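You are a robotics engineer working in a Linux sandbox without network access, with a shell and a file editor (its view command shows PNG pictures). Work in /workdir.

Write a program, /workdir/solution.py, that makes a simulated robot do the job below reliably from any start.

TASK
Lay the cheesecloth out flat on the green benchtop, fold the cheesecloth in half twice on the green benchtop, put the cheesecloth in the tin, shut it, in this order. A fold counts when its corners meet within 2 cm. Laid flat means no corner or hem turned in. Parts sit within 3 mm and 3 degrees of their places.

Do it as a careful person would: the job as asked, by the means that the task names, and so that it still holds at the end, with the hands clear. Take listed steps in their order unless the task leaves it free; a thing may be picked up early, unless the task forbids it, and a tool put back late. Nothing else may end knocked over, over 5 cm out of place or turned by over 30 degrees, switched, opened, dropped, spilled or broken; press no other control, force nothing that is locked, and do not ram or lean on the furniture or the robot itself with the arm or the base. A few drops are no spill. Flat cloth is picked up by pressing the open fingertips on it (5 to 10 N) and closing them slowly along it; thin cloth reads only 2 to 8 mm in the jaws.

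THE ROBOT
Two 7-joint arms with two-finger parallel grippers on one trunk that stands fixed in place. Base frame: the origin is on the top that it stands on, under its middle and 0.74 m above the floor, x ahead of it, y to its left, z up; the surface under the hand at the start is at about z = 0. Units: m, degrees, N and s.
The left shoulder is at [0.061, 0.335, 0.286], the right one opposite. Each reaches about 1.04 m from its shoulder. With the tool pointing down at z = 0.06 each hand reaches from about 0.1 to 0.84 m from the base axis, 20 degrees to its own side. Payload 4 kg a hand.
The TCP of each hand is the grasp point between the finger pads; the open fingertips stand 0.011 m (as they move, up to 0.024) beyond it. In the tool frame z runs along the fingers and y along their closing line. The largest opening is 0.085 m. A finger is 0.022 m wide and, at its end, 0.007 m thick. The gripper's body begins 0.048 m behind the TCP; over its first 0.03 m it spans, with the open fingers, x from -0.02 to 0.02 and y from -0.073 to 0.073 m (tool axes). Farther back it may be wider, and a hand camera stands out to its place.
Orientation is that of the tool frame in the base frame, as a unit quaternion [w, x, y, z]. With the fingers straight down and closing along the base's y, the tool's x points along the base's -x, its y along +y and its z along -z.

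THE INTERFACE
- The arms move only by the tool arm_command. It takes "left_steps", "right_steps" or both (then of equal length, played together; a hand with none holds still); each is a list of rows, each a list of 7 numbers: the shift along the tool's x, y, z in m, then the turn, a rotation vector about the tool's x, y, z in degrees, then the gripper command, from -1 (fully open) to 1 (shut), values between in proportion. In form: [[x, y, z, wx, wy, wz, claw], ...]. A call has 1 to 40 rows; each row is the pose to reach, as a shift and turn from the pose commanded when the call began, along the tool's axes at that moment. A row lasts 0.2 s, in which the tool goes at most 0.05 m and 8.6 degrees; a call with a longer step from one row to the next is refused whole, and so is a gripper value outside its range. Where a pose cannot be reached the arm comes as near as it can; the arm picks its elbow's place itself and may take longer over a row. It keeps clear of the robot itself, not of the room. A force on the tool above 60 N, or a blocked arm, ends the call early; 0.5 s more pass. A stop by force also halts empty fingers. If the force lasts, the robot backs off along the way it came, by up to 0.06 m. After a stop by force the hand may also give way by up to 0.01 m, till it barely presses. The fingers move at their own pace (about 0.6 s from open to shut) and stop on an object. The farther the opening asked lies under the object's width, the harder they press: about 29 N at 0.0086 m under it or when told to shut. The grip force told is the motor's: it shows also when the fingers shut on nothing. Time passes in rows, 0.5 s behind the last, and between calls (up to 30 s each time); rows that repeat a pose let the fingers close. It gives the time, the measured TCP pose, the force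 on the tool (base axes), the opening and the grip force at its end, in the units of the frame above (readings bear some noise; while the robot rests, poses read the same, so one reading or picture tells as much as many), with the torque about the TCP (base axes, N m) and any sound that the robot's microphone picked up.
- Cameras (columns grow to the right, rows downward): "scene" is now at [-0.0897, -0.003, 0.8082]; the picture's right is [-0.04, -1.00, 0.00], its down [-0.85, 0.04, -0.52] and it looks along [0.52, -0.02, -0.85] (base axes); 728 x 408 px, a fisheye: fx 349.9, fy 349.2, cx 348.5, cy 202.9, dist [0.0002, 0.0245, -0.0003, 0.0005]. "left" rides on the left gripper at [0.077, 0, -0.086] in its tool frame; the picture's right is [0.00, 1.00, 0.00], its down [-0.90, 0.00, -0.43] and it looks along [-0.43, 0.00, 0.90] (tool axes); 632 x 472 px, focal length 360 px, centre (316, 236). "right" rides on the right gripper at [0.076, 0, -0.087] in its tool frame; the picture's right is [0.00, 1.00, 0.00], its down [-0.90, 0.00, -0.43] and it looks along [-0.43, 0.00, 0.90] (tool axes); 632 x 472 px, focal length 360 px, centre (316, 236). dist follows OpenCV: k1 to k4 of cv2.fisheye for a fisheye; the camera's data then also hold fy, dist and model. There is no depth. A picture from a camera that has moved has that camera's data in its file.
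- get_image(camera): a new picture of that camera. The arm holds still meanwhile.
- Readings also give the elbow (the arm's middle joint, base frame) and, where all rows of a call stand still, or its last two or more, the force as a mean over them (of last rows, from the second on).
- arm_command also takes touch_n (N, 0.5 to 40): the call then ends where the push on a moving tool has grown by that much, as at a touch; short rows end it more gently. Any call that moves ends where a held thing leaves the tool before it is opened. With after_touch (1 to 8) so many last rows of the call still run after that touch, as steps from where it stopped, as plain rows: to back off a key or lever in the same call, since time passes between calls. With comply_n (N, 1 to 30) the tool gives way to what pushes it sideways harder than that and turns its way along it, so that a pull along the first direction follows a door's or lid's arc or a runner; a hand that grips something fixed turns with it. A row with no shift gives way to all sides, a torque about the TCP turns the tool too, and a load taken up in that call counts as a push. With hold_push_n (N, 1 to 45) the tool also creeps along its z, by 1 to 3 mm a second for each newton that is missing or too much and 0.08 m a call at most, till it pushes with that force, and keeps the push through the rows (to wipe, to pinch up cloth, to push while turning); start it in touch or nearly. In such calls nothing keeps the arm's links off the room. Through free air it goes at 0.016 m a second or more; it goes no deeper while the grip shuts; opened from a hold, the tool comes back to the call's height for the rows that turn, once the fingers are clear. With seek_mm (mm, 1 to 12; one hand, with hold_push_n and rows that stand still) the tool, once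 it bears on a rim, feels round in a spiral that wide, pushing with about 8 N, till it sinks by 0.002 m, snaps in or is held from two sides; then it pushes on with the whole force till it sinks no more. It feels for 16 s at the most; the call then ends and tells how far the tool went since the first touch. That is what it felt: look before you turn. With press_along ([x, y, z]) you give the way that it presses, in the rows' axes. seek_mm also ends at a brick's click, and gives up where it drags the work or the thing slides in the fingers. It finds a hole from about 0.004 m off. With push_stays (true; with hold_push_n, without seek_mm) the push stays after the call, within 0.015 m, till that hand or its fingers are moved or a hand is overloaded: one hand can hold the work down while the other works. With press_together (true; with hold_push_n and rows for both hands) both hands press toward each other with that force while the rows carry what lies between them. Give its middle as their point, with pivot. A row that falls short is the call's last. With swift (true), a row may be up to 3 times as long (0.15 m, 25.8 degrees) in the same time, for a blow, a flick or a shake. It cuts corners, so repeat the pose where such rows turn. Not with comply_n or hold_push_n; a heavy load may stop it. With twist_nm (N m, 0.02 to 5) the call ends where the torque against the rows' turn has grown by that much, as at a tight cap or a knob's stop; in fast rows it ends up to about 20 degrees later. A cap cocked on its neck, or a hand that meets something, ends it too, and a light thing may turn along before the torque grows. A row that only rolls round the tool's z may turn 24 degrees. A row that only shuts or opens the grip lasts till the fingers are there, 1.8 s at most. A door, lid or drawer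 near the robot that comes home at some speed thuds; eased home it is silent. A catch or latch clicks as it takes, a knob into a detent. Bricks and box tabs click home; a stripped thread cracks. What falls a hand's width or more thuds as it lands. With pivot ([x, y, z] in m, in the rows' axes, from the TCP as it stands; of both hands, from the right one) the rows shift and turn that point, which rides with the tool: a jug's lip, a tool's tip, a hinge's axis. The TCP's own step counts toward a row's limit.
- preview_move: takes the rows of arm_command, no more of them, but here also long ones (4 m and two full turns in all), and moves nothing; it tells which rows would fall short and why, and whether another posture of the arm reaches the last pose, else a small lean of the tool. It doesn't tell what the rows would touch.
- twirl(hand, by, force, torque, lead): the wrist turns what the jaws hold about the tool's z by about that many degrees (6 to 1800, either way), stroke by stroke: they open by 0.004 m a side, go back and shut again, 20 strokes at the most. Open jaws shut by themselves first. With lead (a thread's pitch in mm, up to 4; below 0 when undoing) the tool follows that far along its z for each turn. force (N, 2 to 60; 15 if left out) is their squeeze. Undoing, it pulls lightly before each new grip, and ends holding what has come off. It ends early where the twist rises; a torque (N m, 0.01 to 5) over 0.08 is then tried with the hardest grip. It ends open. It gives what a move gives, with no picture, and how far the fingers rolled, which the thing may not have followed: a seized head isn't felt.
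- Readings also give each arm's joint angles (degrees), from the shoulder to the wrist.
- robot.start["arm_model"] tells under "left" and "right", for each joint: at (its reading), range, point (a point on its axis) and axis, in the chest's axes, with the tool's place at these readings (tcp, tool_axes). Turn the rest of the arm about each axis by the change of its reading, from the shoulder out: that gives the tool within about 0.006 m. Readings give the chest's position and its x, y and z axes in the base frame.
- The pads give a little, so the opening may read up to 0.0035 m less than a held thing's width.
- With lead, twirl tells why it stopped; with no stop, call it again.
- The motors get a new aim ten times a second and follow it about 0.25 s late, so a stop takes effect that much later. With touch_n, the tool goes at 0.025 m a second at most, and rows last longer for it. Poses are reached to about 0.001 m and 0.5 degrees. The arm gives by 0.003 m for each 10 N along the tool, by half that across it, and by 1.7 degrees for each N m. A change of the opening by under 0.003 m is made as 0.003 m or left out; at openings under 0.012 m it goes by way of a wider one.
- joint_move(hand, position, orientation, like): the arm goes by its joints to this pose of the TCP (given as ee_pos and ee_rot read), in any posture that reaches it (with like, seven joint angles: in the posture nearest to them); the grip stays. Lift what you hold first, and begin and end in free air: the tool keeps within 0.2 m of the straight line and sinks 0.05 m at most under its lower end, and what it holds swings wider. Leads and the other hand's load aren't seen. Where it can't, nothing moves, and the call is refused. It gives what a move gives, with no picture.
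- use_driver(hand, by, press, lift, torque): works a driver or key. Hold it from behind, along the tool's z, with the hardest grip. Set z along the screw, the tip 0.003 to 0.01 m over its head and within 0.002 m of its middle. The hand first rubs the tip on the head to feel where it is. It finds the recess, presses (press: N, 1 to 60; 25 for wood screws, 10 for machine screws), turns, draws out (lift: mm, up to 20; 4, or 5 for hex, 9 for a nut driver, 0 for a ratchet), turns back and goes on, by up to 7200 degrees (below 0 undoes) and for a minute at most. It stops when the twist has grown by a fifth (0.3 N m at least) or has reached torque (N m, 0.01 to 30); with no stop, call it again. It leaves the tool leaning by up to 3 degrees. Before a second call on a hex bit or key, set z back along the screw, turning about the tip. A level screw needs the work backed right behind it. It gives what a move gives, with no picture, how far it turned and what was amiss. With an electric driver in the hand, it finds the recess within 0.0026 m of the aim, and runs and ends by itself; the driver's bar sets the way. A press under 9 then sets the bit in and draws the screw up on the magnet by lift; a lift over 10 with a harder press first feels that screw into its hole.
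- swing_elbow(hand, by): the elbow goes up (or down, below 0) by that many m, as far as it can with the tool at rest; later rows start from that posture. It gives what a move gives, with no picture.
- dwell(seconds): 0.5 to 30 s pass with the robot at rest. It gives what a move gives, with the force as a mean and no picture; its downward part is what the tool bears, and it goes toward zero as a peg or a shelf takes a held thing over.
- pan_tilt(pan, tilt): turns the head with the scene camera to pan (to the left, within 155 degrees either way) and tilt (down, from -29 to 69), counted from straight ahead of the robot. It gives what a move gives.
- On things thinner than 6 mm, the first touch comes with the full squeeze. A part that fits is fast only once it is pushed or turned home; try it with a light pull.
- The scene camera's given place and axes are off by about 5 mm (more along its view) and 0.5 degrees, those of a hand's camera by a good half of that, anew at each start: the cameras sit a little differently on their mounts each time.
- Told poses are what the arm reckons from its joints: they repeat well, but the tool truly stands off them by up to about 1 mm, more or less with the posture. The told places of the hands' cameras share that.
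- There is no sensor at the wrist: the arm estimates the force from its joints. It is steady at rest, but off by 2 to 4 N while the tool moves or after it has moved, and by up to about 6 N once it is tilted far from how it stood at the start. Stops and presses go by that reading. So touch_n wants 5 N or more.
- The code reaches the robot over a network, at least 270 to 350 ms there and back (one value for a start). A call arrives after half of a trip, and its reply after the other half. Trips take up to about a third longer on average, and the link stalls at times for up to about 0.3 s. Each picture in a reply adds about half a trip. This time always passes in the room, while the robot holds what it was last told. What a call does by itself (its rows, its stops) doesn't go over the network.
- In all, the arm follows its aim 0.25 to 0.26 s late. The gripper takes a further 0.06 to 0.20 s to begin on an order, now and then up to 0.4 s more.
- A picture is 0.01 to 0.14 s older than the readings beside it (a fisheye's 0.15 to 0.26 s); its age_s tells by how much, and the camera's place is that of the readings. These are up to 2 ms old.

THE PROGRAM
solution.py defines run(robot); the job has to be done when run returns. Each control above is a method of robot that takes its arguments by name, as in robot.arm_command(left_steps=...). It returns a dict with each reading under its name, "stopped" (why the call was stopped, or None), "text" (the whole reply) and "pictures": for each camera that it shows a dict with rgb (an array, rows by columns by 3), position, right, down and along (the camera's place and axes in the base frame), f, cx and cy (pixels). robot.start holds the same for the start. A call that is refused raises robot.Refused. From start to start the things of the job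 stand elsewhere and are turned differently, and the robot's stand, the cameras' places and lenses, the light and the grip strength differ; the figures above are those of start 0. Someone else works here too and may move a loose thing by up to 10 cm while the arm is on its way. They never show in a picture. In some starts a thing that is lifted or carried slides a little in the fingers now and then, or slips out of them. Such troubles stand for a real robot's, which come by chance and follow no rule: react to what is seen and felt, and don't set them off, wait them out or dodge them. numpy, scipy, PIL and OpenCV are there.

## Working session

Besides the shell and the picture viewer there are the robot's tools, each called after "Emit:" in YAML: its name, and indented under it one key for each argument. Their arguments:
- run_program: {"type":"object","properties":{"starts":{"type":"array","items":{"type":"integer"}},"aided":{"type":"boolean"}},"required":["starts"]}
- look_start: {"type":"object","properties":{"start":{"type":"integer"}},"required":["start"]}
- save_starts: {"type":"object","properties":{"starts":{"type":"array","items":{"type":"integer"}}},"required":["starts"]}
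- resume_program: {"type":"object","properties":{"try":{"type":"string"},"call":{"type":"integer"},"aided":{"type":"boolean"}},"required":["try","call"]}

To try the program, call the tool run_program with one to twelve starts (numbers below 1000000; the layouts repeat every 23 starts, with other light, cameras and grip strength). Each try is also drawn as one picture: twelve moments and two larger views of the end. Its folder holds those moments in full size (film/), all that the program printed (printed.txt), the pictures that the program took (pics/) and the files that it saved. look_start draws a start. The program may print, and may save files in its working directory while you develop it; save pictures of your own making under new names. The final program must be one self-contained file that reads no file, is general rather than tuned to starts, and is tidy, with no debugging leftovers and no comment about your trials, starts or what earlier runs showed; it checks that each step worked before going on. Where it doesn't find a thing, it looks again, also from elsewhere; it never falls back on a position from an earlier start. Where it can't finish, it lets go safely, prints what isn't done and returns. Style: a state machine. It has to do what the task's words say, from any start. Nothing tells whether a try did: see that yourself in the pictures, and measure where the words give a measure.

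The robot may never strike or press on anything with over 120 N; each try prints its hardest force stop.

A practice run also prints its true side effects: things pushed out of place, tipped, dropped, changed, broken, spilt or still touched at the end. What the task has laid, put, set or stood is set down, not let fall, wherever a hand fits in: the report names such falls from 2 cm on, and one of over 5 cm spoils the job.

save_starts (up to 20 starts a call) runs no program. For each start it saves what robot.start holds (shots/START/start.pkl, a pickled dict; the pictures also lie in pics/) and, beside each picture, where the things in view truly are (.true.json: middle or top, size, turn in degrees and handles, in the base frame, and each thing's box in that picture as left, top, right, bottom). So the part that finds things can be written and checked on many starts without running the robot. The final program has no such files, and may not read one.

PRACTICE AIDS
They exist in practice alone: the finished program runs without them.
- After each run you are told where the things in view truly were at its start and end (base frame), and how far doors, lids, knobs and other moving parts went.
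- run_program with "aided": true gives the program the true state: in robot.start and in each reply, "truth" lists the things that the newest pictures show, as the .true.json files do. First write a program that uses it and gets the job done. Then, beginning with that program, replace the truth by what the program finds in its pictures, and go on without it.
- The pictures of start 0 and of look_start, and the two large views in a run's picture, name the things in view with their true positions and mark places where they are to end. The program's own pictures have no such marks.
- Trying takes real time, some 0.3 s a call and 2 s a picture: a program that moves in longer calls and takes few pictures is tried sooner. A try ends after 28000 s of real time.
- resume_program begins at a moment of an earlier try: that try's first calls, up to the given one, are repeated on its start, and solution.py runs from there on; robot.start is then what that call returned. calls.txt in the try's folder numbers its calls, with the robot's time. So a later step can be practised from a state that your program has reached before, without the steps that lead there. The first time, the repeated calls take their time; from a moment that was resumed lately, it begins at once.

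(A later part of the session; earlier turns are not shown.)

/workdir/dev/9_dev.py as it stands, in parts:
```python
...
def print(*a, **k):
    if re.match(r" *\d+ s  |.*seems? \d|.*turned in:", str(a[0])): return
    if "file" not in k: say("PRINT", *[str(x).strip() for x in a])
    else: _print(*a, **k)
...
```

Emit:
run_program:
  starts: [464,466,467,469,471,475,476,477,478,479,480,482]
  aided: true

```text
start 464: the program ran to its end; ended at 625 s after 252 calls; force stops 0; side effects: none; picture: runs/125_start464/film.png
truly, at the start (base frame, m): cheesecloth middle [0.474, -0.049, 0.021], its own corners [[0.415, -0.137, 0.001], [0.412, -0.01, 0.001], [0.412, 0.079, 0.007], [0.553, -0.136, 0.002]], 29% lying open; green benchtop top [0.28, -0.05, 0.0], turned -90.0 degrees; cloth tin top [0.433, 0.358, 0.004], turned 179.0 degrees; tin middle [0.433, 0.358, 0.023], turned 179.0 degrees; blue tin lid middle [0.324, -0.34, 0.022], turned 112.0 degrees
truly, at the end (base frame, m): cheesecloth middle [0.432, 0.35, 0.009], its own corners [[0.353, 0.262, 0.013], [0.354, 0.259, 0.009], [0.35, 0.275, 0.023], [0.35, 0.263, 0.015]], 25% lying open; green benchtop top [0.28, -0.05, 0.0], turned -90.0 degrees; cloth tin top [0.433, 0.358, 0.004], turned 179.0 degrees; tin middle [0.433, 0.358, 0.023], turned 179.0 degrees; blue tin lid middle [0.321, -0.41, 0.022], turned 91.0 degrees

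start 466: the program ran to its end; ended at 668 s after 268 calls; force stops 0; side effects: none; picture: runs/125_start466/film.png
truly, at the start (base frame, m): cheesecloth middle [0.412, -0.067, 0.022], its own corners [[0.345, -0.144, 0.001], [0.352, -0.025, 0.001], [0.364, 0.033, 0.038], [0.54, -0.143, 0.002]], 29% lying open; green benchtop top [0.28, -0.05, 0.0], turned -90.0 degrees; cloth tin top [0.417, 0.288, 0.004], turned 81.0 degrees; tin middle [0.417, 0.288, 0.023], turned 81.0 degrees; blue tin lid middle [0.353, -0.403, 0.022], turned -30.0 degrees
truly, at the end (base frame, m): cheesecloth middle [0.314, -0.109, 0.003], its own corners [[0.235, -0.286, 0.007], [0.232, -0.281, 0.005], [0.233, 0.069, 0.008], [0.23, 0.063, 0.001]], 50% lying open; green benchtop top [0.28, -0.05, 0.0], turned -90.0 degrees; cloth tin top [0.417, 0.288, 0.004], turned 81.0 degrees; tin middle [0.417, 0.288, 0.023], turned 81.0 degrees; blue tin lid middle [0.333, -0.484, 0.022], turned 0.0 degrees

start 467: the program ran to its end; ended at 625 s after 235 calls; force stops 0; side effects: none; picture: runs/125_start467/film.png
truly, at the start (base frame, m): cheesecloth middle [0.356, -0.048, 0.021], its own corners [[0.264, -0.091, 0.001], [0.32, 0.015, 0.002], [0.35, 0.002, 0.007], [0.423, -0.158, 0.003]], 27% lying open; green benchtop top [0.18, -0.05, 0.0], turned -90.0 degrees; cloth tin top [0.307, 0.31, 0.004], turned 176.0 degrees; tin middle [0.307, 0.31, 0.023], turned 176.0 degrees; blue tin lid middle [0.326, -0.388, 0.022], turned -131.0 degrees
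truly, at the end (base frame, m): cheesecloth middle [0.433, -0.108, 0.008], its own corners [[0.524, -0.2, 0.006], [0.304, -0.1, 0.001], [0.494, 0.109, 0.007], [0.319, -0.094, 0.015]], 38% lying open; green benchtop top [0.18, -0.05, 0.0], turned -90.0 degrees; cloth tin top [0.307, 0.31, 0.004], turned 176.0 degrees; tin middle [0.307, 0.31, 0.023], turned 176.0 degrees; blue tin lid middle [0.32, -0.423, 0.022], turned -90.0 degrees

start 469: the program ran to its end; ended at 656 s after 258 calls; force stops 0; side effects: none; picture: runs/125_start469/film.png
truly, at the start (base frame, m): cheesecloth middle [0.466, -0.089, 0.02], its own corners [[0.385, -0.145, 0.001], [0.417, -0.026, 0.001], [0.441, 0.015, 0.042], [0.51, -0.183, 0.001]], 24% lying open; green benchtop top [0.28, -0.05, 0.0], turned -90.0 degrees; cloth tin top [0.42, 0.331, 0.004], turned 64.0 degrees; tin middle [0.42, 0.331, 0.023], turned 64.0 degrees; blue tin lid middle [0.35, -0.44, 0.022], turned -51.0 degrees
truly, at the end (base frame, m): cheesecloth middle [0.335, -0.001, 0.002], its own corners [[0.24, -0.173, 0.002], [0.263, 0.172, 0.008], [0.264, 0.178, 0.008], [0.242, -0.174, 0.001]], 50% lying open; green benchtop top [0.28, -0.05, 0.0], turned -90.0 degrees; cloth tin top [0.42, 0.331, 0.004], turned 64.0 degrees; tin middle [0.42, 0.331, 0.023], turned 64.0 degrees; blue tin lid middle [0.351, -0.458, 0.022], turned -90.0 degrees

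start 471: the program ran to its end; ended at 697 s after 278 calls; force stops 0; side effects: none; picture: runs/125_start471/film.png
truly, at the start (base frame, m): cheesecloth middle [0.429, 0.009, 0.021], its own corners [[0.347, -0.05, 0.001], [0.359, 0.076, 0.001], [0.39, 0.068, 0.042], [0.477, -0.09, 0.001]], 24% lying open; green benchtop top [0.28, -0.05, 0.0], turned -90.0 degrees; cloth tin top [0.39, 0.426, 0.004], turned 6.0 degrees; tin middle [0.39, 0.426, 0.023], turned 6.0 degrees; blue tin lid middle [0.314, -0.289, 0.022], turned -175.0 degrees
truly, at the end (base frame, m): cheesecloth middle [0.485, -0.027, 0.004], its own corners [[0.583, 0.185, 0.008], [0.293, 0.074, 0.002], [0.394, -0.249, 0.001], [0.541, -0.082, 0.01]], 77% lying open; green benchtop top [0.28, -0.05, 0.0], turned -90.0 degrees; cloth tin top [0.39, 0.426, 0.004], turned 6.0 degrees; tin middle [0.39, 0.426, 0.023], turned 6.0 degrees; blue tin lid middle [0.332, -0.365, 0.022], turned 180.0 degrees

start 475: the program ran to its end; ended at 629 s after 242 calls; force stops 0; side effects: none; picture: runs/125_start475/film.png
truly, at the start (base frame, m): cheesecloth middle [0.369, 0.006, 0.019], its own corners [[0.321, -0.078, 0.001], [0.309, 0.04, 0.001], [0.307, 0.11, 0.041], [0.429, -0.073, 0.001]], 25% lying open; green benchtop top [0.28, -0.05, 0.0], turned -90.0 degrees; cloth tin top [0.387, 0.358, 0.004], turned 64.0 degrees; tin middle [0.387, 0.358, 0.023], turned 64.0 degrees; blue tin lid middle [0.4, -0.353, 0.022], turned -154.0 degrees
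truly, at the end (base frame, m): cheesecloth middle [0.48, -0.061, 0.005], its own corners [[0.579, 0.165, 0.01], [0.362, -0.055, 0.003], [0.566, -0.291, 0.017], [0.322, -0.063, 0.015]], 48% lying open; green benchtop top [0.28, -0.05, 0.0], turned -90.0 degrees; cloth tin top [0.387, 0.358, 0.004], turned 64.0 degrees; tin middle [0.387, 0.358, 0.023], turned 64.0 degrees; blue tin lid middle [0.396, -0.445, 0.022], turned 180.0 degrees

start 476: the program ran to its end; ended at 628 s after 252 calls; force stops 0; side effects: none; picture: runs/125_start476/film.png
truly, at the start (base frame, m): cheesecloth middle [0.419, -0.075, 0.018], its own corners [[0.356, -0.158, 0.001], [0.34, -0.028, 0.001], [0.341, -0.03, 0.013], [0.549, -0.152, 0.001]], 28% lying open; green benchtop top [0.28, -0.05, 0.0], turned -90.0 degrees; cloth tin top [0.439, 0.36, 0.004], turned -14.0 degrees; tin middle [0.439, 0.36, 0.023], turned -14.0 degrees; blue tin lid middle [0.453, -0.452, 0.022], turned -162.0 degrees
truly, at the end (base frame, m): cheesecloth middle [0.332, -0.082, 0.006], its own corners [[0.249, -0.153, 0.003], [0.251, -0.161, 0.003], [0.255, -0.167, 0.021], [0.243, -0.15, 0.001]], 24% lying open; green benchtop top [0.28, -0.05, 0.0], turned -90.0 degrees; cloth tin top [0.439, 0.36, 0.004], turned -14.0 degrees; tin middle [0.439, 0.36, 0.023], turned -14.0 degrees; blue tin lid middle [0.453, -0.452, 0.022], turned -162.0 degrees

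start 477: the program ran to its end; ended at 680 s after 265 calls; force stops 0; side effects: none; picture: runs/125_start477/film.png
truly, at the start (base frame, m): cheesecloth middle [0.475, 0.004, 0.021], its own corners [[0.417, -0.078, 0.001], [0.409, 0.041, 0.001], [0.44, 0.112, 0.049], [0.567, -0.079, 0.001]], 28% lying open; green benchtop top [0.28, -0.05, 0.0], turned -90.0 degrees; cloth tin top [0.368, 0.315, 0.004], turned -106.0 degrees; tin middle [0.368, 0.315, 0.023], turned -106.0 degrees; blue tin lid middle [0.429, -0.434, 0.022], turned 63.0 degrees
truly, at the end (base frame, m): cheesecloth middle [0.341, -0.191, 0.005], its own corners [[0.272, -0.275, 0.002], [0.27, -0.28, 0.02], [0.263, -0.291, 0.006], [0.258, -0.271, 0.001]], 25% lying open; green benchtop top [0.28, -0.05, 0.0], turned -90.0 degrees; tin middle [0.368, 0.315, 0.023], turned -106.0 degrees; blue tin lid middle [0.436, -0.472, 0.022], turned 90.0 degrees

start 478: the program ran to its end; ended at 697 s after 263 calls; force stops 0; side effects: none; picture: runs/125_start478/film.png
truly, at the start (base frame, m): cheesecloth middle [0.457, -0.109, 0.021], its own corners [[0.368, -0.15, 0.001], [0.429, -0.043, 0.001], [0.462, 0.003, 0.042], [0.472, -0.229, 0.001]], 25% lying open; green benchtop top [0.28, -0.05, 0.0], turned -90.0 degrees; cloth tin top [0.367, 0.335, 0.004], turned -84.0 degrees; tin middle [0.367, 0.335, 0.023], turned -84.0 degrees; blue tin lid middle [0.354, -0.337, 0.022], turned 121.0 degrees
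truly, at the end (base frame, m): cheesecloth middle [0.308, -0.051, 0.003], its own corners [[0.23, 0.134, 0.001], [0.23, 0.122, 0.001], [0.223, -0.233, 0.005], [0.219, -0.208, 0.003]], 50% lying open; green benchtop top [0.28, -0.05, 0.0], turned -90.0 degrees; cloth tin top [0.367, 0.335, 0.004], turned -84.0 degrees; tin middle [0.367, 0.335, 0.023], turned -84.0 degrees; blue tin lid middle [0.342, -0.429, 0.022], turned 90.0 degrees

start 479: the program ran to its end; ended at 465 s after 193 calls; force stops 0; side effects: none; picture: runs/125_start479/film.png
truly, at the start (base frame, m): cheesecloth middle [0.406, -0.018, 0.02], its own corners [[0.323, -0.079, 0.001], [0.369, 0.035, 0.001], [0.383, 0.098, 0.041], [0.464, -0.122, 0.002]], 27% lying open; green benchtop top [0.28, -0.05, 0.0], turned -90.0 degrees; cloth tin top [0.471, 0.386, 0.004], turned -83.0 degrees; tin middle [0.471, 0.386, 0.023], turned -83.0 degrees; blue tin lid middle [0.35, -0.439, 0.022], turned -59.0 degrees
truly, at the end (base frame, m): green benchtop top [0.28, -0.05, 0.0], turned -90.0 degrees; tin middle [0.471, 0.386, 0.023], turned -83.0 degrees; blue tin lid middle [0.47, 0.385, 0.059], turned -84.0 degrees

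start 480: the program ran to its end; ended at 649 s after 262 calls; force stops 0; side effects: none; picture: runs/125_start480/film.png
truly, at the start (base frame, m): cheesecloth middle [0.378, -0.06, 0.019], its own corners [[0.314, -0.133, 0.001], [0.323, -0.014, 0.001], [0.33, -0.003, 0.013], [0.453, -0.163, 0.001]], 26% lying open; green benchtop top [0.28, -0.05, 0.0], turned -90.0 degrees; cloth tin top [0.365, 0.315, 0.004], turned -86.0 degrees; tin middle [0.365, 0.315, 0.023], turned -86.0 degrees; blue tin lid middle [0.378, -0.471, 0.022], turned 28.0 degrees
truly, at the end (base frame, m): cheesecloth middle [0.315, -0.155, 0.005], its own corners [[0.237, -0.24, 0.015], [0.238, -0.238, 0.028], [0.237, -0.235, 0.027], [0.247, -0.236, 0.011]], 26% lying open; green benchtop top [0.28, -0.05, 0.0], turned -90.0 degrees; tin middle [0.365, 0.315, 0.023], turned -86.0 degrees; blue tin lid middle [0.378, -0.471, 0.022], turned 28.0 degrees

start 482: the program ran to its end; ended at 678 s after 278 calls; force stops 0; side effects: none; picture: runs/125_start482/film.png
truly, at the start (base frame, m): cheesecloth middle [0.471, -0.02, 0.021], its own corners [[0.413, -0.109, 0.001], [0.409, 0.013, 0.001], [0.423, 0.021, 0.015], [0.581, -0.076, 0.001]], 27% lying open; green benchtop top [0.28, -0.05, 0.0], turned -90.0 degrees; cloth tin top [0.399, 0.313, 0.004], turned 4.0 degrees; tin middle [0.399, 0.313, 0.023], turned 4.0 degrees; blue tin lid middle [0.333, -0.323, 0.022], turned 62.0 degrees
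truly, at the end (base frame, m): green benchtop top [0.28, -0.05, 0.0], turned -90.0 degrees; tin middle [0.399, 0.313, 0.023], turned 4.0 degrees; blue tin lid middle [0.4, 0.312, 0.059], turned 94.0 degrees
```

```bash
cd /workdir; R=$(ls runs | tail -1 | cut -d_ -f1); echo $R; python3 dev/kk.py $R | cut -c1-700; python3 dev/st.py $R | grep -v HELD | cut -c1-160
```

```text
125
464: sv s3 F1 D1K1/1 D29K22/19 i D0K1/1 D6K9/6 <forced> F2[10.3] U <empty> s3 i F1 D0K3/2 D5K14/7 F2[6.1] D6K26/9 h24(25) PAT D7K20/9 h19(20) > ST[3.0] <enough> t=624.4 real=1539
466: sv s2 F1 D7K3/3 D0K6/5 <forced> F2[2.5] <the fingers hold the upper layer alone> D6K5/5 D4K13/13 F2[6.5] D0K17/11 h11(13) > ST[4.0] tinD18K21/15 OUT s3 i F1 D0K6/6 D0K9/5 F2[2.5] <the fingers hold the upper layer alone> D0K7/6 D0K9/6 F2[2.8] <the fingers hold the upper layer alone> <enough> t=668.0 real=1510
467: sv s2 F1 <inturn> D0K6/2 D8K20/17 F2[6.0] D15K23/17 h6(19) > ST[4.0] tinD19K26/22 OUT s3 <slip> s3 <enough> t=624.8 real=1566
469: sv s2 F1 D2K5/4 D0K4/1 F2[6.9] D8K21/13 h14(20) > ST[3.3] tinD15K25/17 h14(19) PAT tinD14K24/17 h13(18) <GOOD> OUT s3 i s F1 D0K2/2 D7K7/7 F2[2.4] <the fingers hold the upper layer alone> <enough> t=656.3 real=1546
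471: sv s2 F1 D2K6/4 D0K2/1 F2[3.5] <the fingers hold the upper layer alone> D2K6/3 D2K5/5 F2[6.7] D7K15/15 h9(13) > ST[11.2] tinD12K19/16 h7(15) <GOOD> OUT s2 F1 D3K5/4 D31K26/25 i D2K5/4 D21K26/26 i D2K5/4 D22K25/25 s2 <enough> t=696.8 real=1568
475: sv s2 F1 D0K3/3 D0K2/2 <forced> F2[3.1] <the fingers hold the upper layer alone> D0K3/3 D0K3/3 F2[7.3] D4K15/13 h12(9) > ST[11.2] OUT s4 <slip> s <inturn> <enough> t=628.5 real=1576
476: sv s3 F1 D4K8/6 D12K13/4 i D4K8/6 D0K9/2 F2[2.4] <the fingers hold the upper layer alone> D4K8/6 D0K9/5 F2[11.2] U s3 F1 D2K8/7 D31K10/8 i D2K8/7 D0K12/12 F2[3.6] U <empty> <enough> t=627.5 real=1525
477: sv s2 F1 D0K3/3 D0K4/3 F2[6.4] D8K19/13 h19(18) PAT D8K18/13 h19(18) PAT D8K18/13 h19(18) U s2 F1 D0K10/10 D5K7/7 F2[6.4] U s2 F1 D1K15/14 D0K7/7 F2[3.6] <enough> t=679.8 real=1542
478: sv s <slip> s <inturn> s <slip> s2 i i i s i F1 D13K32/31 D0K4/4 i D0K34/34 D0K4/4 i D12K33/33 D0K4/4 s2 F1 <enough> t=696.8 real=1531
479: sv s2 F1 D1K3/3 D0K3/2 F2[2.4] <the fingers hold the upper layer alone> D2K4/3 D13K14/14 i D2K4/3 D10K10/10 i D2K4/3 D1K10/10 F2[6.4] D0K23/22 h0(3) > ST[10.4] tinD2K14/14 h1(3) bl bl shut FIN <> t=464.9 real=975
480: sv s2 <empty> s F1 D7K13/5 D0K5/4 <forced> F2[2.8] <the fingers hold the upper layer alone> D9K13/9 D0K19/19 i D10K12/11 D0K19/19 > s <empty> s5 F1 D0K12/11 D0K1/0 F2[5.6] <enough> t=648.5 real=1532
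482: sv s2 F1 D6K11/9 D1K2/0 <forced> F2[6.1] D10K25/13 h20(23) PAT D10K19/13 h20(16) PAT D9K19/12 h21(16) U s2 i F1 D0K7/6 D12K30/26 i D0K7/6 D10K22/16 F2[7.2] D1K21/7 h17(20) PAT D0K19/8 h15(18) > ST[11.0] tinD15K26/20 h11(16) bl bl shut FIN <> t=678.3 real=1332
464 left lean [0.0, 3.0] ops ['0.003', '0.003', '0.003', '0.0304', '0.0604', '0.0604']
   before    (   0   0  1) (   2   0  4) (   2   4  7) (  -6  -1 21) K20/9
   RELEASED  (   0   0  9) (  -3   1 13) (  -4   4 15) ( -16   4 23) K21/16
466 left lean [1.0, 3.0] ops ['0.058', '0.004', '0.004', '0.004', '0.004', '0.0301']
   before    (   0   0  1) (   8  -4  2) (   5  -6 16) (   9  -4 16) K18/10
   RELEASED  (   0   0  5) (   3  -1  6) (  -8 -10 21) (   2  -7 24) K21/15
467 left lean [0.0, 3.0] ops ['0.058', '0.0084', '0.004', '0.004', '0.004', '0.03']
   before    (   0   0  1) (   2   1  4) (  -1 -11  5) ( -11   3 19) K23/18
   RELEASED  (   0   0  5) (  -1   3  9) (  -7 -10  9) ( -20   8 20) K26/22
469 left lean [1.0, 3.0] ops ['0.0591', '0.006', '0.0033', '0.0033', '0.0033', '0.0303']
   before    (   0   0  1) (  -3  -4  3) (   9   0  8) (  -1  -3 22) K21/13
   RELEASED  (   0   0  5) ( -16   0  7) (  -9   6 10) ( -16   0 24) K25/17
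471 left lean [-0.0, 3.0] ops ['0.06', '0.0125', '0.0112', '0.0109', '0.0096', '0.0296']
   before    (   0   0  1) (   3  -5  2) (  14  -1  4) (   5   2 15) K15/15
   RELEASED  (   0   0  5) (   1  -3  6) (  15  -1 10) (   0   3 20) K19/16
475 left lean [2.0, 3.0] ops ['0.0601', '0.012', '0.0112', '0.0109', '0.0112', '0.0304']
   before    (   0   0  1) (   0   1  3) (  13   4  9) (   6   3 10) K16/14
   RELEASED  (   0   0  5) (   1   1  7) (  15   1 16) (  -1   5 17) K18/17
479 left lean [-0.0, 3.0] ops ['0.0589', '0.0112', '0.0104', '0.0096', '0.0091', '0.0304']
   before    (   0   0  1) (   7  -7  3) (  18  -4  3) (  18 -12  4) K22/22
   RELEASED  (   0   0  5) (   0  -2  7) (  13  -1  7) (   4  -4  9) K14/14
482 left lean [-0.0, 3.0] ops ['0.06', '0.0118', '0.011', '0.0034', '0.0034', '0.0296']
   before    (   0   0  1) (   0  -3  1) (  -7  -1  1) (   0  -2 19) K19/8
   RELEASED  (   0   0  7) (   2  -3  7) (   3  -3  5) ( -15   5 21) K26/20
```

```bash
cd /workdir; cat > dev/curl.py <<'E'
import glob,json,sys,numpy as np,re
def tr(l): return np.array(json.loads(l[l.index('{"own'):])['own_corners'])
rows=[]
for run in sys.argv[1].split(','):
  for d in sorted(glob.glob('/workdir/runs/%s_start*'%run)):
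    L=open(d+'/log.txt').read().split('\n'); hist=[]; st=None; cyc=0; want=False; f1=None
    for i,l in enumerate(L):
        if l.startswith('STATE') and l.split()[1] not in('inspect',): st=l.split()[1]
        if l.startswith('  TRUE') and 'own' in l:
            t=tr(l)
            if want:
                want=False
                if json.loads(l[l.index('{"own'):])['lies_open']<0.3 and np.ptp(t[:,:2],axis=0).max()<0.035:
                    H=lambda k:' '.join('%s%d'%(s[0],1000*x[k]) if x[k]<0.09 else '.' for s,x in hist[-5:])
                    rows.append((cyc,int(1000*t[l3,2]),'%s c%d op%s L3 z%2d L2 z%2d (was z%2d) L1 z%2d (was %2d) off3-2 %3d | L3 %-26s L0 %s'%(d[-12:],cyc,op,1000*t[l3,2],1000*t[l2,2],1000*s[l2,2],1000*t[l1,2],1000*s[l1,2],1000*(t[l3]-t[l2])[:2]@u,H(l3),H(l0))))
        if l.startswith('  PINCH ') and st in('spread','unfold'):
            p=eval(l[8:]); hist.append((st,np.min([np.linalg.norm(t[:,:2]-x[1],axis=1) for x in p],axis=0)))
        if l.startswith('  PINCH ') and st=='fold_once':
            p=eval(l[8:]); f1=np.argsort(np.min([np.linalg.norm(t[:,:2]-x[1],axis=1) for x in p],axis=0)); cyc+=1
        if l.startswith('  PINCH ') and st=='fold_again':
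            p=eval(l[8:])[0]; s=t; dist=np.linalg.norm(t[:,:2]-p[1],axis=1); l2,l1=sorted(f1[:2],key=lambda k:dist[k]); l3,l0=sorted(f1[2:],key=lambda k:dist[k]); want=True; u=np.array([np.cos(np.radians(p[2])),np.sin(np.radians(p[2]))])
        if 'OPENING' in l: op=l.split()[1]
for r in sorted(rows,key=lambda r:(min(r[0],2),r[1])): print(r[2])
E
python3 dev/curl.py 104,117,124,125; grep -n "STATE check_tin" -A12 runs/125_start475/log.txt | grep "SHAPE" | cut -c1-250
```

```text
125_start479 c1 op6.4 L3 z 4 L2 z 3 (was z 3) L1 z 3 (was  2) off3-2   0 | L3 s30 .                      L0 s18 .
104_start389 c1 op6.5 L3 z 7 L2 z 8 (was z 6) L1 z 2 (was  2) off3-2   3 | L3 . . s76                    L0 s42 s44 .
124_start440 c1 op2.8 L3 z 7 L2 z14 (was z 4) L1 z 4 (was 12) off3-2 -17 | L3 s41 . . s66 .              L0 . s30 . . .
124_start449 c1 op7.0 L3 z 9 L2 z 6 (was z 3) L1 z 3 (was  2) off3-2  -6 | L3 s27 .                      L0 s11 .
117_start409 c1 op4.8 L3 z10 L2 z 9 (was z 3) L1 z 1 (was  1) off3-2  -6 | L3 s14 .                      L0 s30 .
125_start475 c1 op7.3 L3 z10 L2 z 8 (was z 2) L1 z 3 (was  2) off3-2  -6 | L3 s33 .                      L0 s12 .
117_start392 c1 op5.2 L3 z11 L2 z 7 (was z 3) L1 z 2 (was  2) off3-2  -9 | L3 s12 .                      L0 s34 .
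117_start413 c1 op7.7 L3 z11 L2 z10 (was z 3) L1 z 2 (was  2) off3-2  -5 | L3 s38 s42 .                  L0 . s36 .
124_start445 c1 op6.8 L3 z11 L2 z 8 (was z 2) L1 z 4 (was  6) off3-2  -2 | L3 s17 .                      L0 s34 .
124_start451 c1 op6.6 L3 z11 L2 z 6 (was z 2) L1 z 2 (was  3) off3-2  -8 | L3 s24 .                      L0 s29 .
117_start411 c1 op6.0 L3 z13 L2 z13 (was z 2) L1 z 2 (was  5) off3-2  -8 | L3 s10 s35 s12 .              L0 s34 . s35 .
124_start438 c1 op6.9 L3 z15 L2 z 9 (was z 2) L1 z 3 (was  3) off3-2  -6 | L3 s14 .                      L0 s31 .
125_start466 c1 op6.5 L3 z15 L2 z15 (was z 1) L1 z 2 (was  1) off3-2  -3 | L3 s33 .                      L0 s9 .
125_start471 c1 op6.7 L3 z15 L2 z 4 (was z11) L1 z 2 (was  2) off3-2  -9 | L3 s35 .                      L0 s21 .
117_start391 c1 op6.1 L3 z16 L2 z18 (was z 2) L1 z 1 (was  1) off3-2  -9 | L3 s34 .                      L0 s13 .
124_start439 c1 op6.0 L3 z16 L2 z17 (was z 1) L1 z 2 (was  2) off3-2   0 | L3 s25 .                      L0 s36 .
117_start394 c1 op6.5 L3 z17 L2 z12 (was z 5) L1 z 4 (was  5) off3-2  -8 | L3 s23 .                      L0 s34 .
117_start398 c1 op6.0 L3 z19 L2 z18 (was z 2) L1 z 4 (was  3) off3-2  -4 | L3 s35 . . s27 .              L0 s35 s30 s31 . .
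117_start399 c1 op6.4 L3 z19 L2 z 6 (was z 8) L1 z 3 (was  3) off3-2  -7 | L3 s19 .                      L0 s29 .
124_start442 c1 op5.2 L3 z19 L2 z 3 (was z 3) L1 z 3 (was  2) off3-2 -14 | L3 s10 .                      L0 s32 .
124_start444 c1 op7.0 L3 z19 L2 z10 (was z 2) L1 z 6 (was  7) off3-2 -16 | L3 s21 .                      L0 s31 .
124_start447 c1 op6.5 L3 z19 L2 z15 (was z 1) L1 z 2 (was  6) off3-2  -9 | L3 . . s33 . .                L0 s33 . s62 . .
104_start379 c1 op5.2 L3 z20 L2 z 7 (was z 2) L1 z 2 (was  2) off3-2 -11 | L3 s20 .                      L0 s34 .
117_start395 c1 op7.2 L3 z20 L2 z14 (was z 3) L1 z10 (was 14) off3-2  -8 | L3 . .                        L0 . .
125_start467 c1 op6.0 L3 z20 L2 z 5 (was z12) L1 z 4 (was  7) off3-2  -8 | L3 s21 .                      L0 s36 .
125_start477 c1 op6.4 L3 z20 L2 z 4 (was z 3) L1 z 2 (was  4) off3-2  -9 | L3 s10 .                      L0 s26 .
124_start450 c1 op4.7 L3 z22 L2 z 9 (was z 3) L1 z 2 (was  2) off3-2 -13 | L3 s27 s34 .                  L0 . s20 .
125_start469 c1 op6.9 L3 z22 L2 z 8 (was z 5) L1 z 3 (was  3) off3-2 -11 | L3 s22 .                      L0 s32 .
104_start382 c1 op6.8 L3 z23 L2 z 3 (was z17) L1 z 1 (was  2) off3-2  -8 | L3 s31 .                      L0 s81 .
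104_start385 c1 op6.1 L3 z23 L2 z 6 (was z10) L1 z 1 (was  4) off3-2 -15 | L3 s12 .                      L0 s29 .
104_start384 c1 op7.3 L3 z24 L2 z16 (was z 4) L1 z 7 (was  7) off3-2 -11 | L3 s21 .                      L0 . s54
125_start482 c1 op6.1 L3 z24 L2 z11 (was z 3) L1 z 6 (was  8) off3-2 -11 | L3 s25 .                      L0 s42 .
125_start477 c2 op6.4 L3 z 2 L2 z 2 (was z 8) L1 z 2 (was  2) off3-2  -6 | L3 s10 . u39 s26 .            L0 s87 s34 u50 . s79
104_start379 c2 op6.0 L3 z 3 L2 z 3 (was z 9) L1 z 1 (was 14) off3-2  -9 | L3 . s58 . . .                L0 s34 s36 . s33 .
104_start383 c3 op6.0 L3 z 6 L2 z 3 (was z 2) L1 z 1 (was  2) off3-2  -8 | L3 . u32 s26 s16 .            L0 s71 u46 . s38 .
104_start389 c2 op6.5 L3 z10 L2 z10 (was z 3) L1 z 7 (was 13) off3-2  -9 | L3 . . s76 s42 .              L0 s86 s51 s36 s31 .
104_start383 c2 op6.3 L3 z11 L2 z 6 (was z 5) L1 z 3 (was  2) off3-2 -11 | L3 . s36 u45 s34 .            L0 . s36 u50 . s71
104_start385 c3 op6.4 L3 z13 L2 z 5 (was z19) L1 z 1 (was  2) off3-2  -9 | L3 . s44 s35 s16 .            L0 . . . s38 .
124_start451 c2 op4.7 L3 z13 L2 z 2 (was z10) L1 z 1 (was  6) off3-2   2 | L3 s82 s34 . .                L0 . s33 . .
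124_start458 c2 op6.8 L3 z14 L2 z17 (was z 8) L1 z 8 (was 21) off3-2 -11 | L3 . s35 u48 s20 .            L0 s33 . . . .
104_start382 c4 op6.4 L3 z16 L2 z16 (was z 5) L1 z 9 (was 10) off3-2  -2 | L3 . s72 u32 s36 .            L0 s54 s33 u34 s33 .
125_start476 c2 op3.6 L3 z17 L2 z 4 (was z 2) L1 z 3 (was  8) off3-2   5 | L3 . . s20 s56 .              L0 . u46 s37 s27 .
124_start437 c3 op6.4 L3 z18 L2 z13 (was z 4) L1 z 8 (was 12) off3-2 -26 | L3 . u44 s85 s12 .            L0 s54 . s34 . s34
104_start382 c3 op2.8 L3 z20 L2 z19 (was z 1) L1 z12 (was 14) off3-2   0 | L3 . s35 u50 s38 .            L0 . s36 u44 . s72
104_start389 c3 op7.3 L3 z20 L2 z13 (was z 3) L1 z 3 (was  4) off3-2  -7 | L3 s42 . . s35 .              L0 . s34 s6 s36 .
125_start482 c2 op7.2 L3 z22 L2 z 2 (was z17) L1 z 1 (was  5) off3-2   0 | L3 s42 . u44 s33 .            L0 . s35 u42 s54 .
117_start394 c2 op6.7 L3 z23 L2 z16 (was z 7) L1 z 4 (was  4) off3-2 -14 | L3 s23 . s36 .                L0 s81 s36 s22 .
117_start391 c2 op6.4 L3 z24 L2 z19 (was z 1) L1 z 5 (was  6) off3-2  -7 | L3 s34 . s59 . .              L0 . s33 s50 s85 .
124_start447 c2 op5.3 L3 z25 L2 z 4 (was z17) L1 z 2 (was  3) off3-2   2 | L3 . . s21 s34 .              L0 s37 . s23 s33 .
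104_start385 c2 op6.7 L3 z26 L2 z 4 (was z21) L1 z 1 (was  2) off3-2 -12 | L3 s29 . u34 s26 .            L0 . s34 u36 s34 .
104_start384 c2 op6.4 L3 z27 L2 z18 (was z 8) L1 z 3 (was  3) off3-2 -16 | L3 . . . s35 .                L0 s35 . s34 s33 .
125_start464 c2 op6.1 L3 z27 L2 z13 (was z13) L1 z 5 (was  6) off3-2  -7 | L3 . u72 s87 s76 .            L0 s35 u48 s64 s43 .
124_start444 c2 op7.0 L3 z34 L2 z 6 (was z21) L1 z 5 (was  5) off3-2   0 | L3 s28 . . . .                L0 s57 . s33 . s36
217-  SHAPE area 0.0326 whole True sides [0.1843, 0.1927, 0.1766, 0.1793] blunt [0.007, 0.006, 0.005, 0.002] wavy 0.0092 creases 66 corners [[0.257, 0.321], [0.414, 0.225], [0.506, 0.395], [0.348, 0.475]]
```

```bash
cd /workdir; ls src dev; wc -l src/*; cat dev/build.sh; cat /tmp/ed.py
```

```text
dev:
9_dev.py
a.sh
a6.py
act.py
all.py
build.sh
cam.py
close.py
crop.py
curl.py
cv.py
e1.py
e10.py
e11.py
e12.py
e13.py
e14.py
e15.py
e2.py
e3.py
e4.py
e5.py
e6.py
e7.py
e8.py
e9.py
edge.py
f1.py
f1w.py
f2.py
f2w.py
fd.py
g1.py
g2.py
ir.py
k.py
kk.py
lab.py
lab2.py
lab3.py
lab4.py
lab5.py
lab6.py
lays.py
ld.py
m.py
miss.py
mont.py
n.sh
nn.sh
off.py
p2.py
peeks.py
pick.py
pics.py
pk.py
pz.py
q.py
queue.json
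r.sh
s.sh
seq.py
sheet.py
spr.py
st.py
stage.py
sum.py
t.py
t1.py
t2.py
t3.py
t4.py
t5.py
t6.py
tin_t.py
tk.py
top.py
tr.py
variant.py
variant_087.py
variant_A.py
variant_B.py
vs.py
w.py
why.py
why2.py
why3.py
x1.py
xlib.py
ylib.py

src:
1_base.py
2_see.py
3_plan.py
4_job.py
   483 src/1_base.py
   555 src/2_see.py
   498 src/3_plan.py
   600 src/4_job.py
  2136 total
#!/bin/bash
cd /workdir; if [ "$1" = final ]; then cat src/[1-4]_*.py > solution.py; else cat src/[1-4]_*.py dev/9_dev.py > solution.py; fi; python3 -m py_compile solution.py && wc -l solution.py
def sub(p, old, new):
    s=open(p).read(); assert s.count(old)==1,(p,old,s.count(old)); open(p,'w').write(s.replace(old,new))
def cut(p, a, b, new=''):
    s=open(p).read(); i=s.index(a); j=s.index(b,i); open(p,'w').write(s[:i]+new+s[j:])
B,S,P,J=('/workdir/src/'+f for f in ('1_base.py','2_see.py','3_plan.py','4_job.py'))
```

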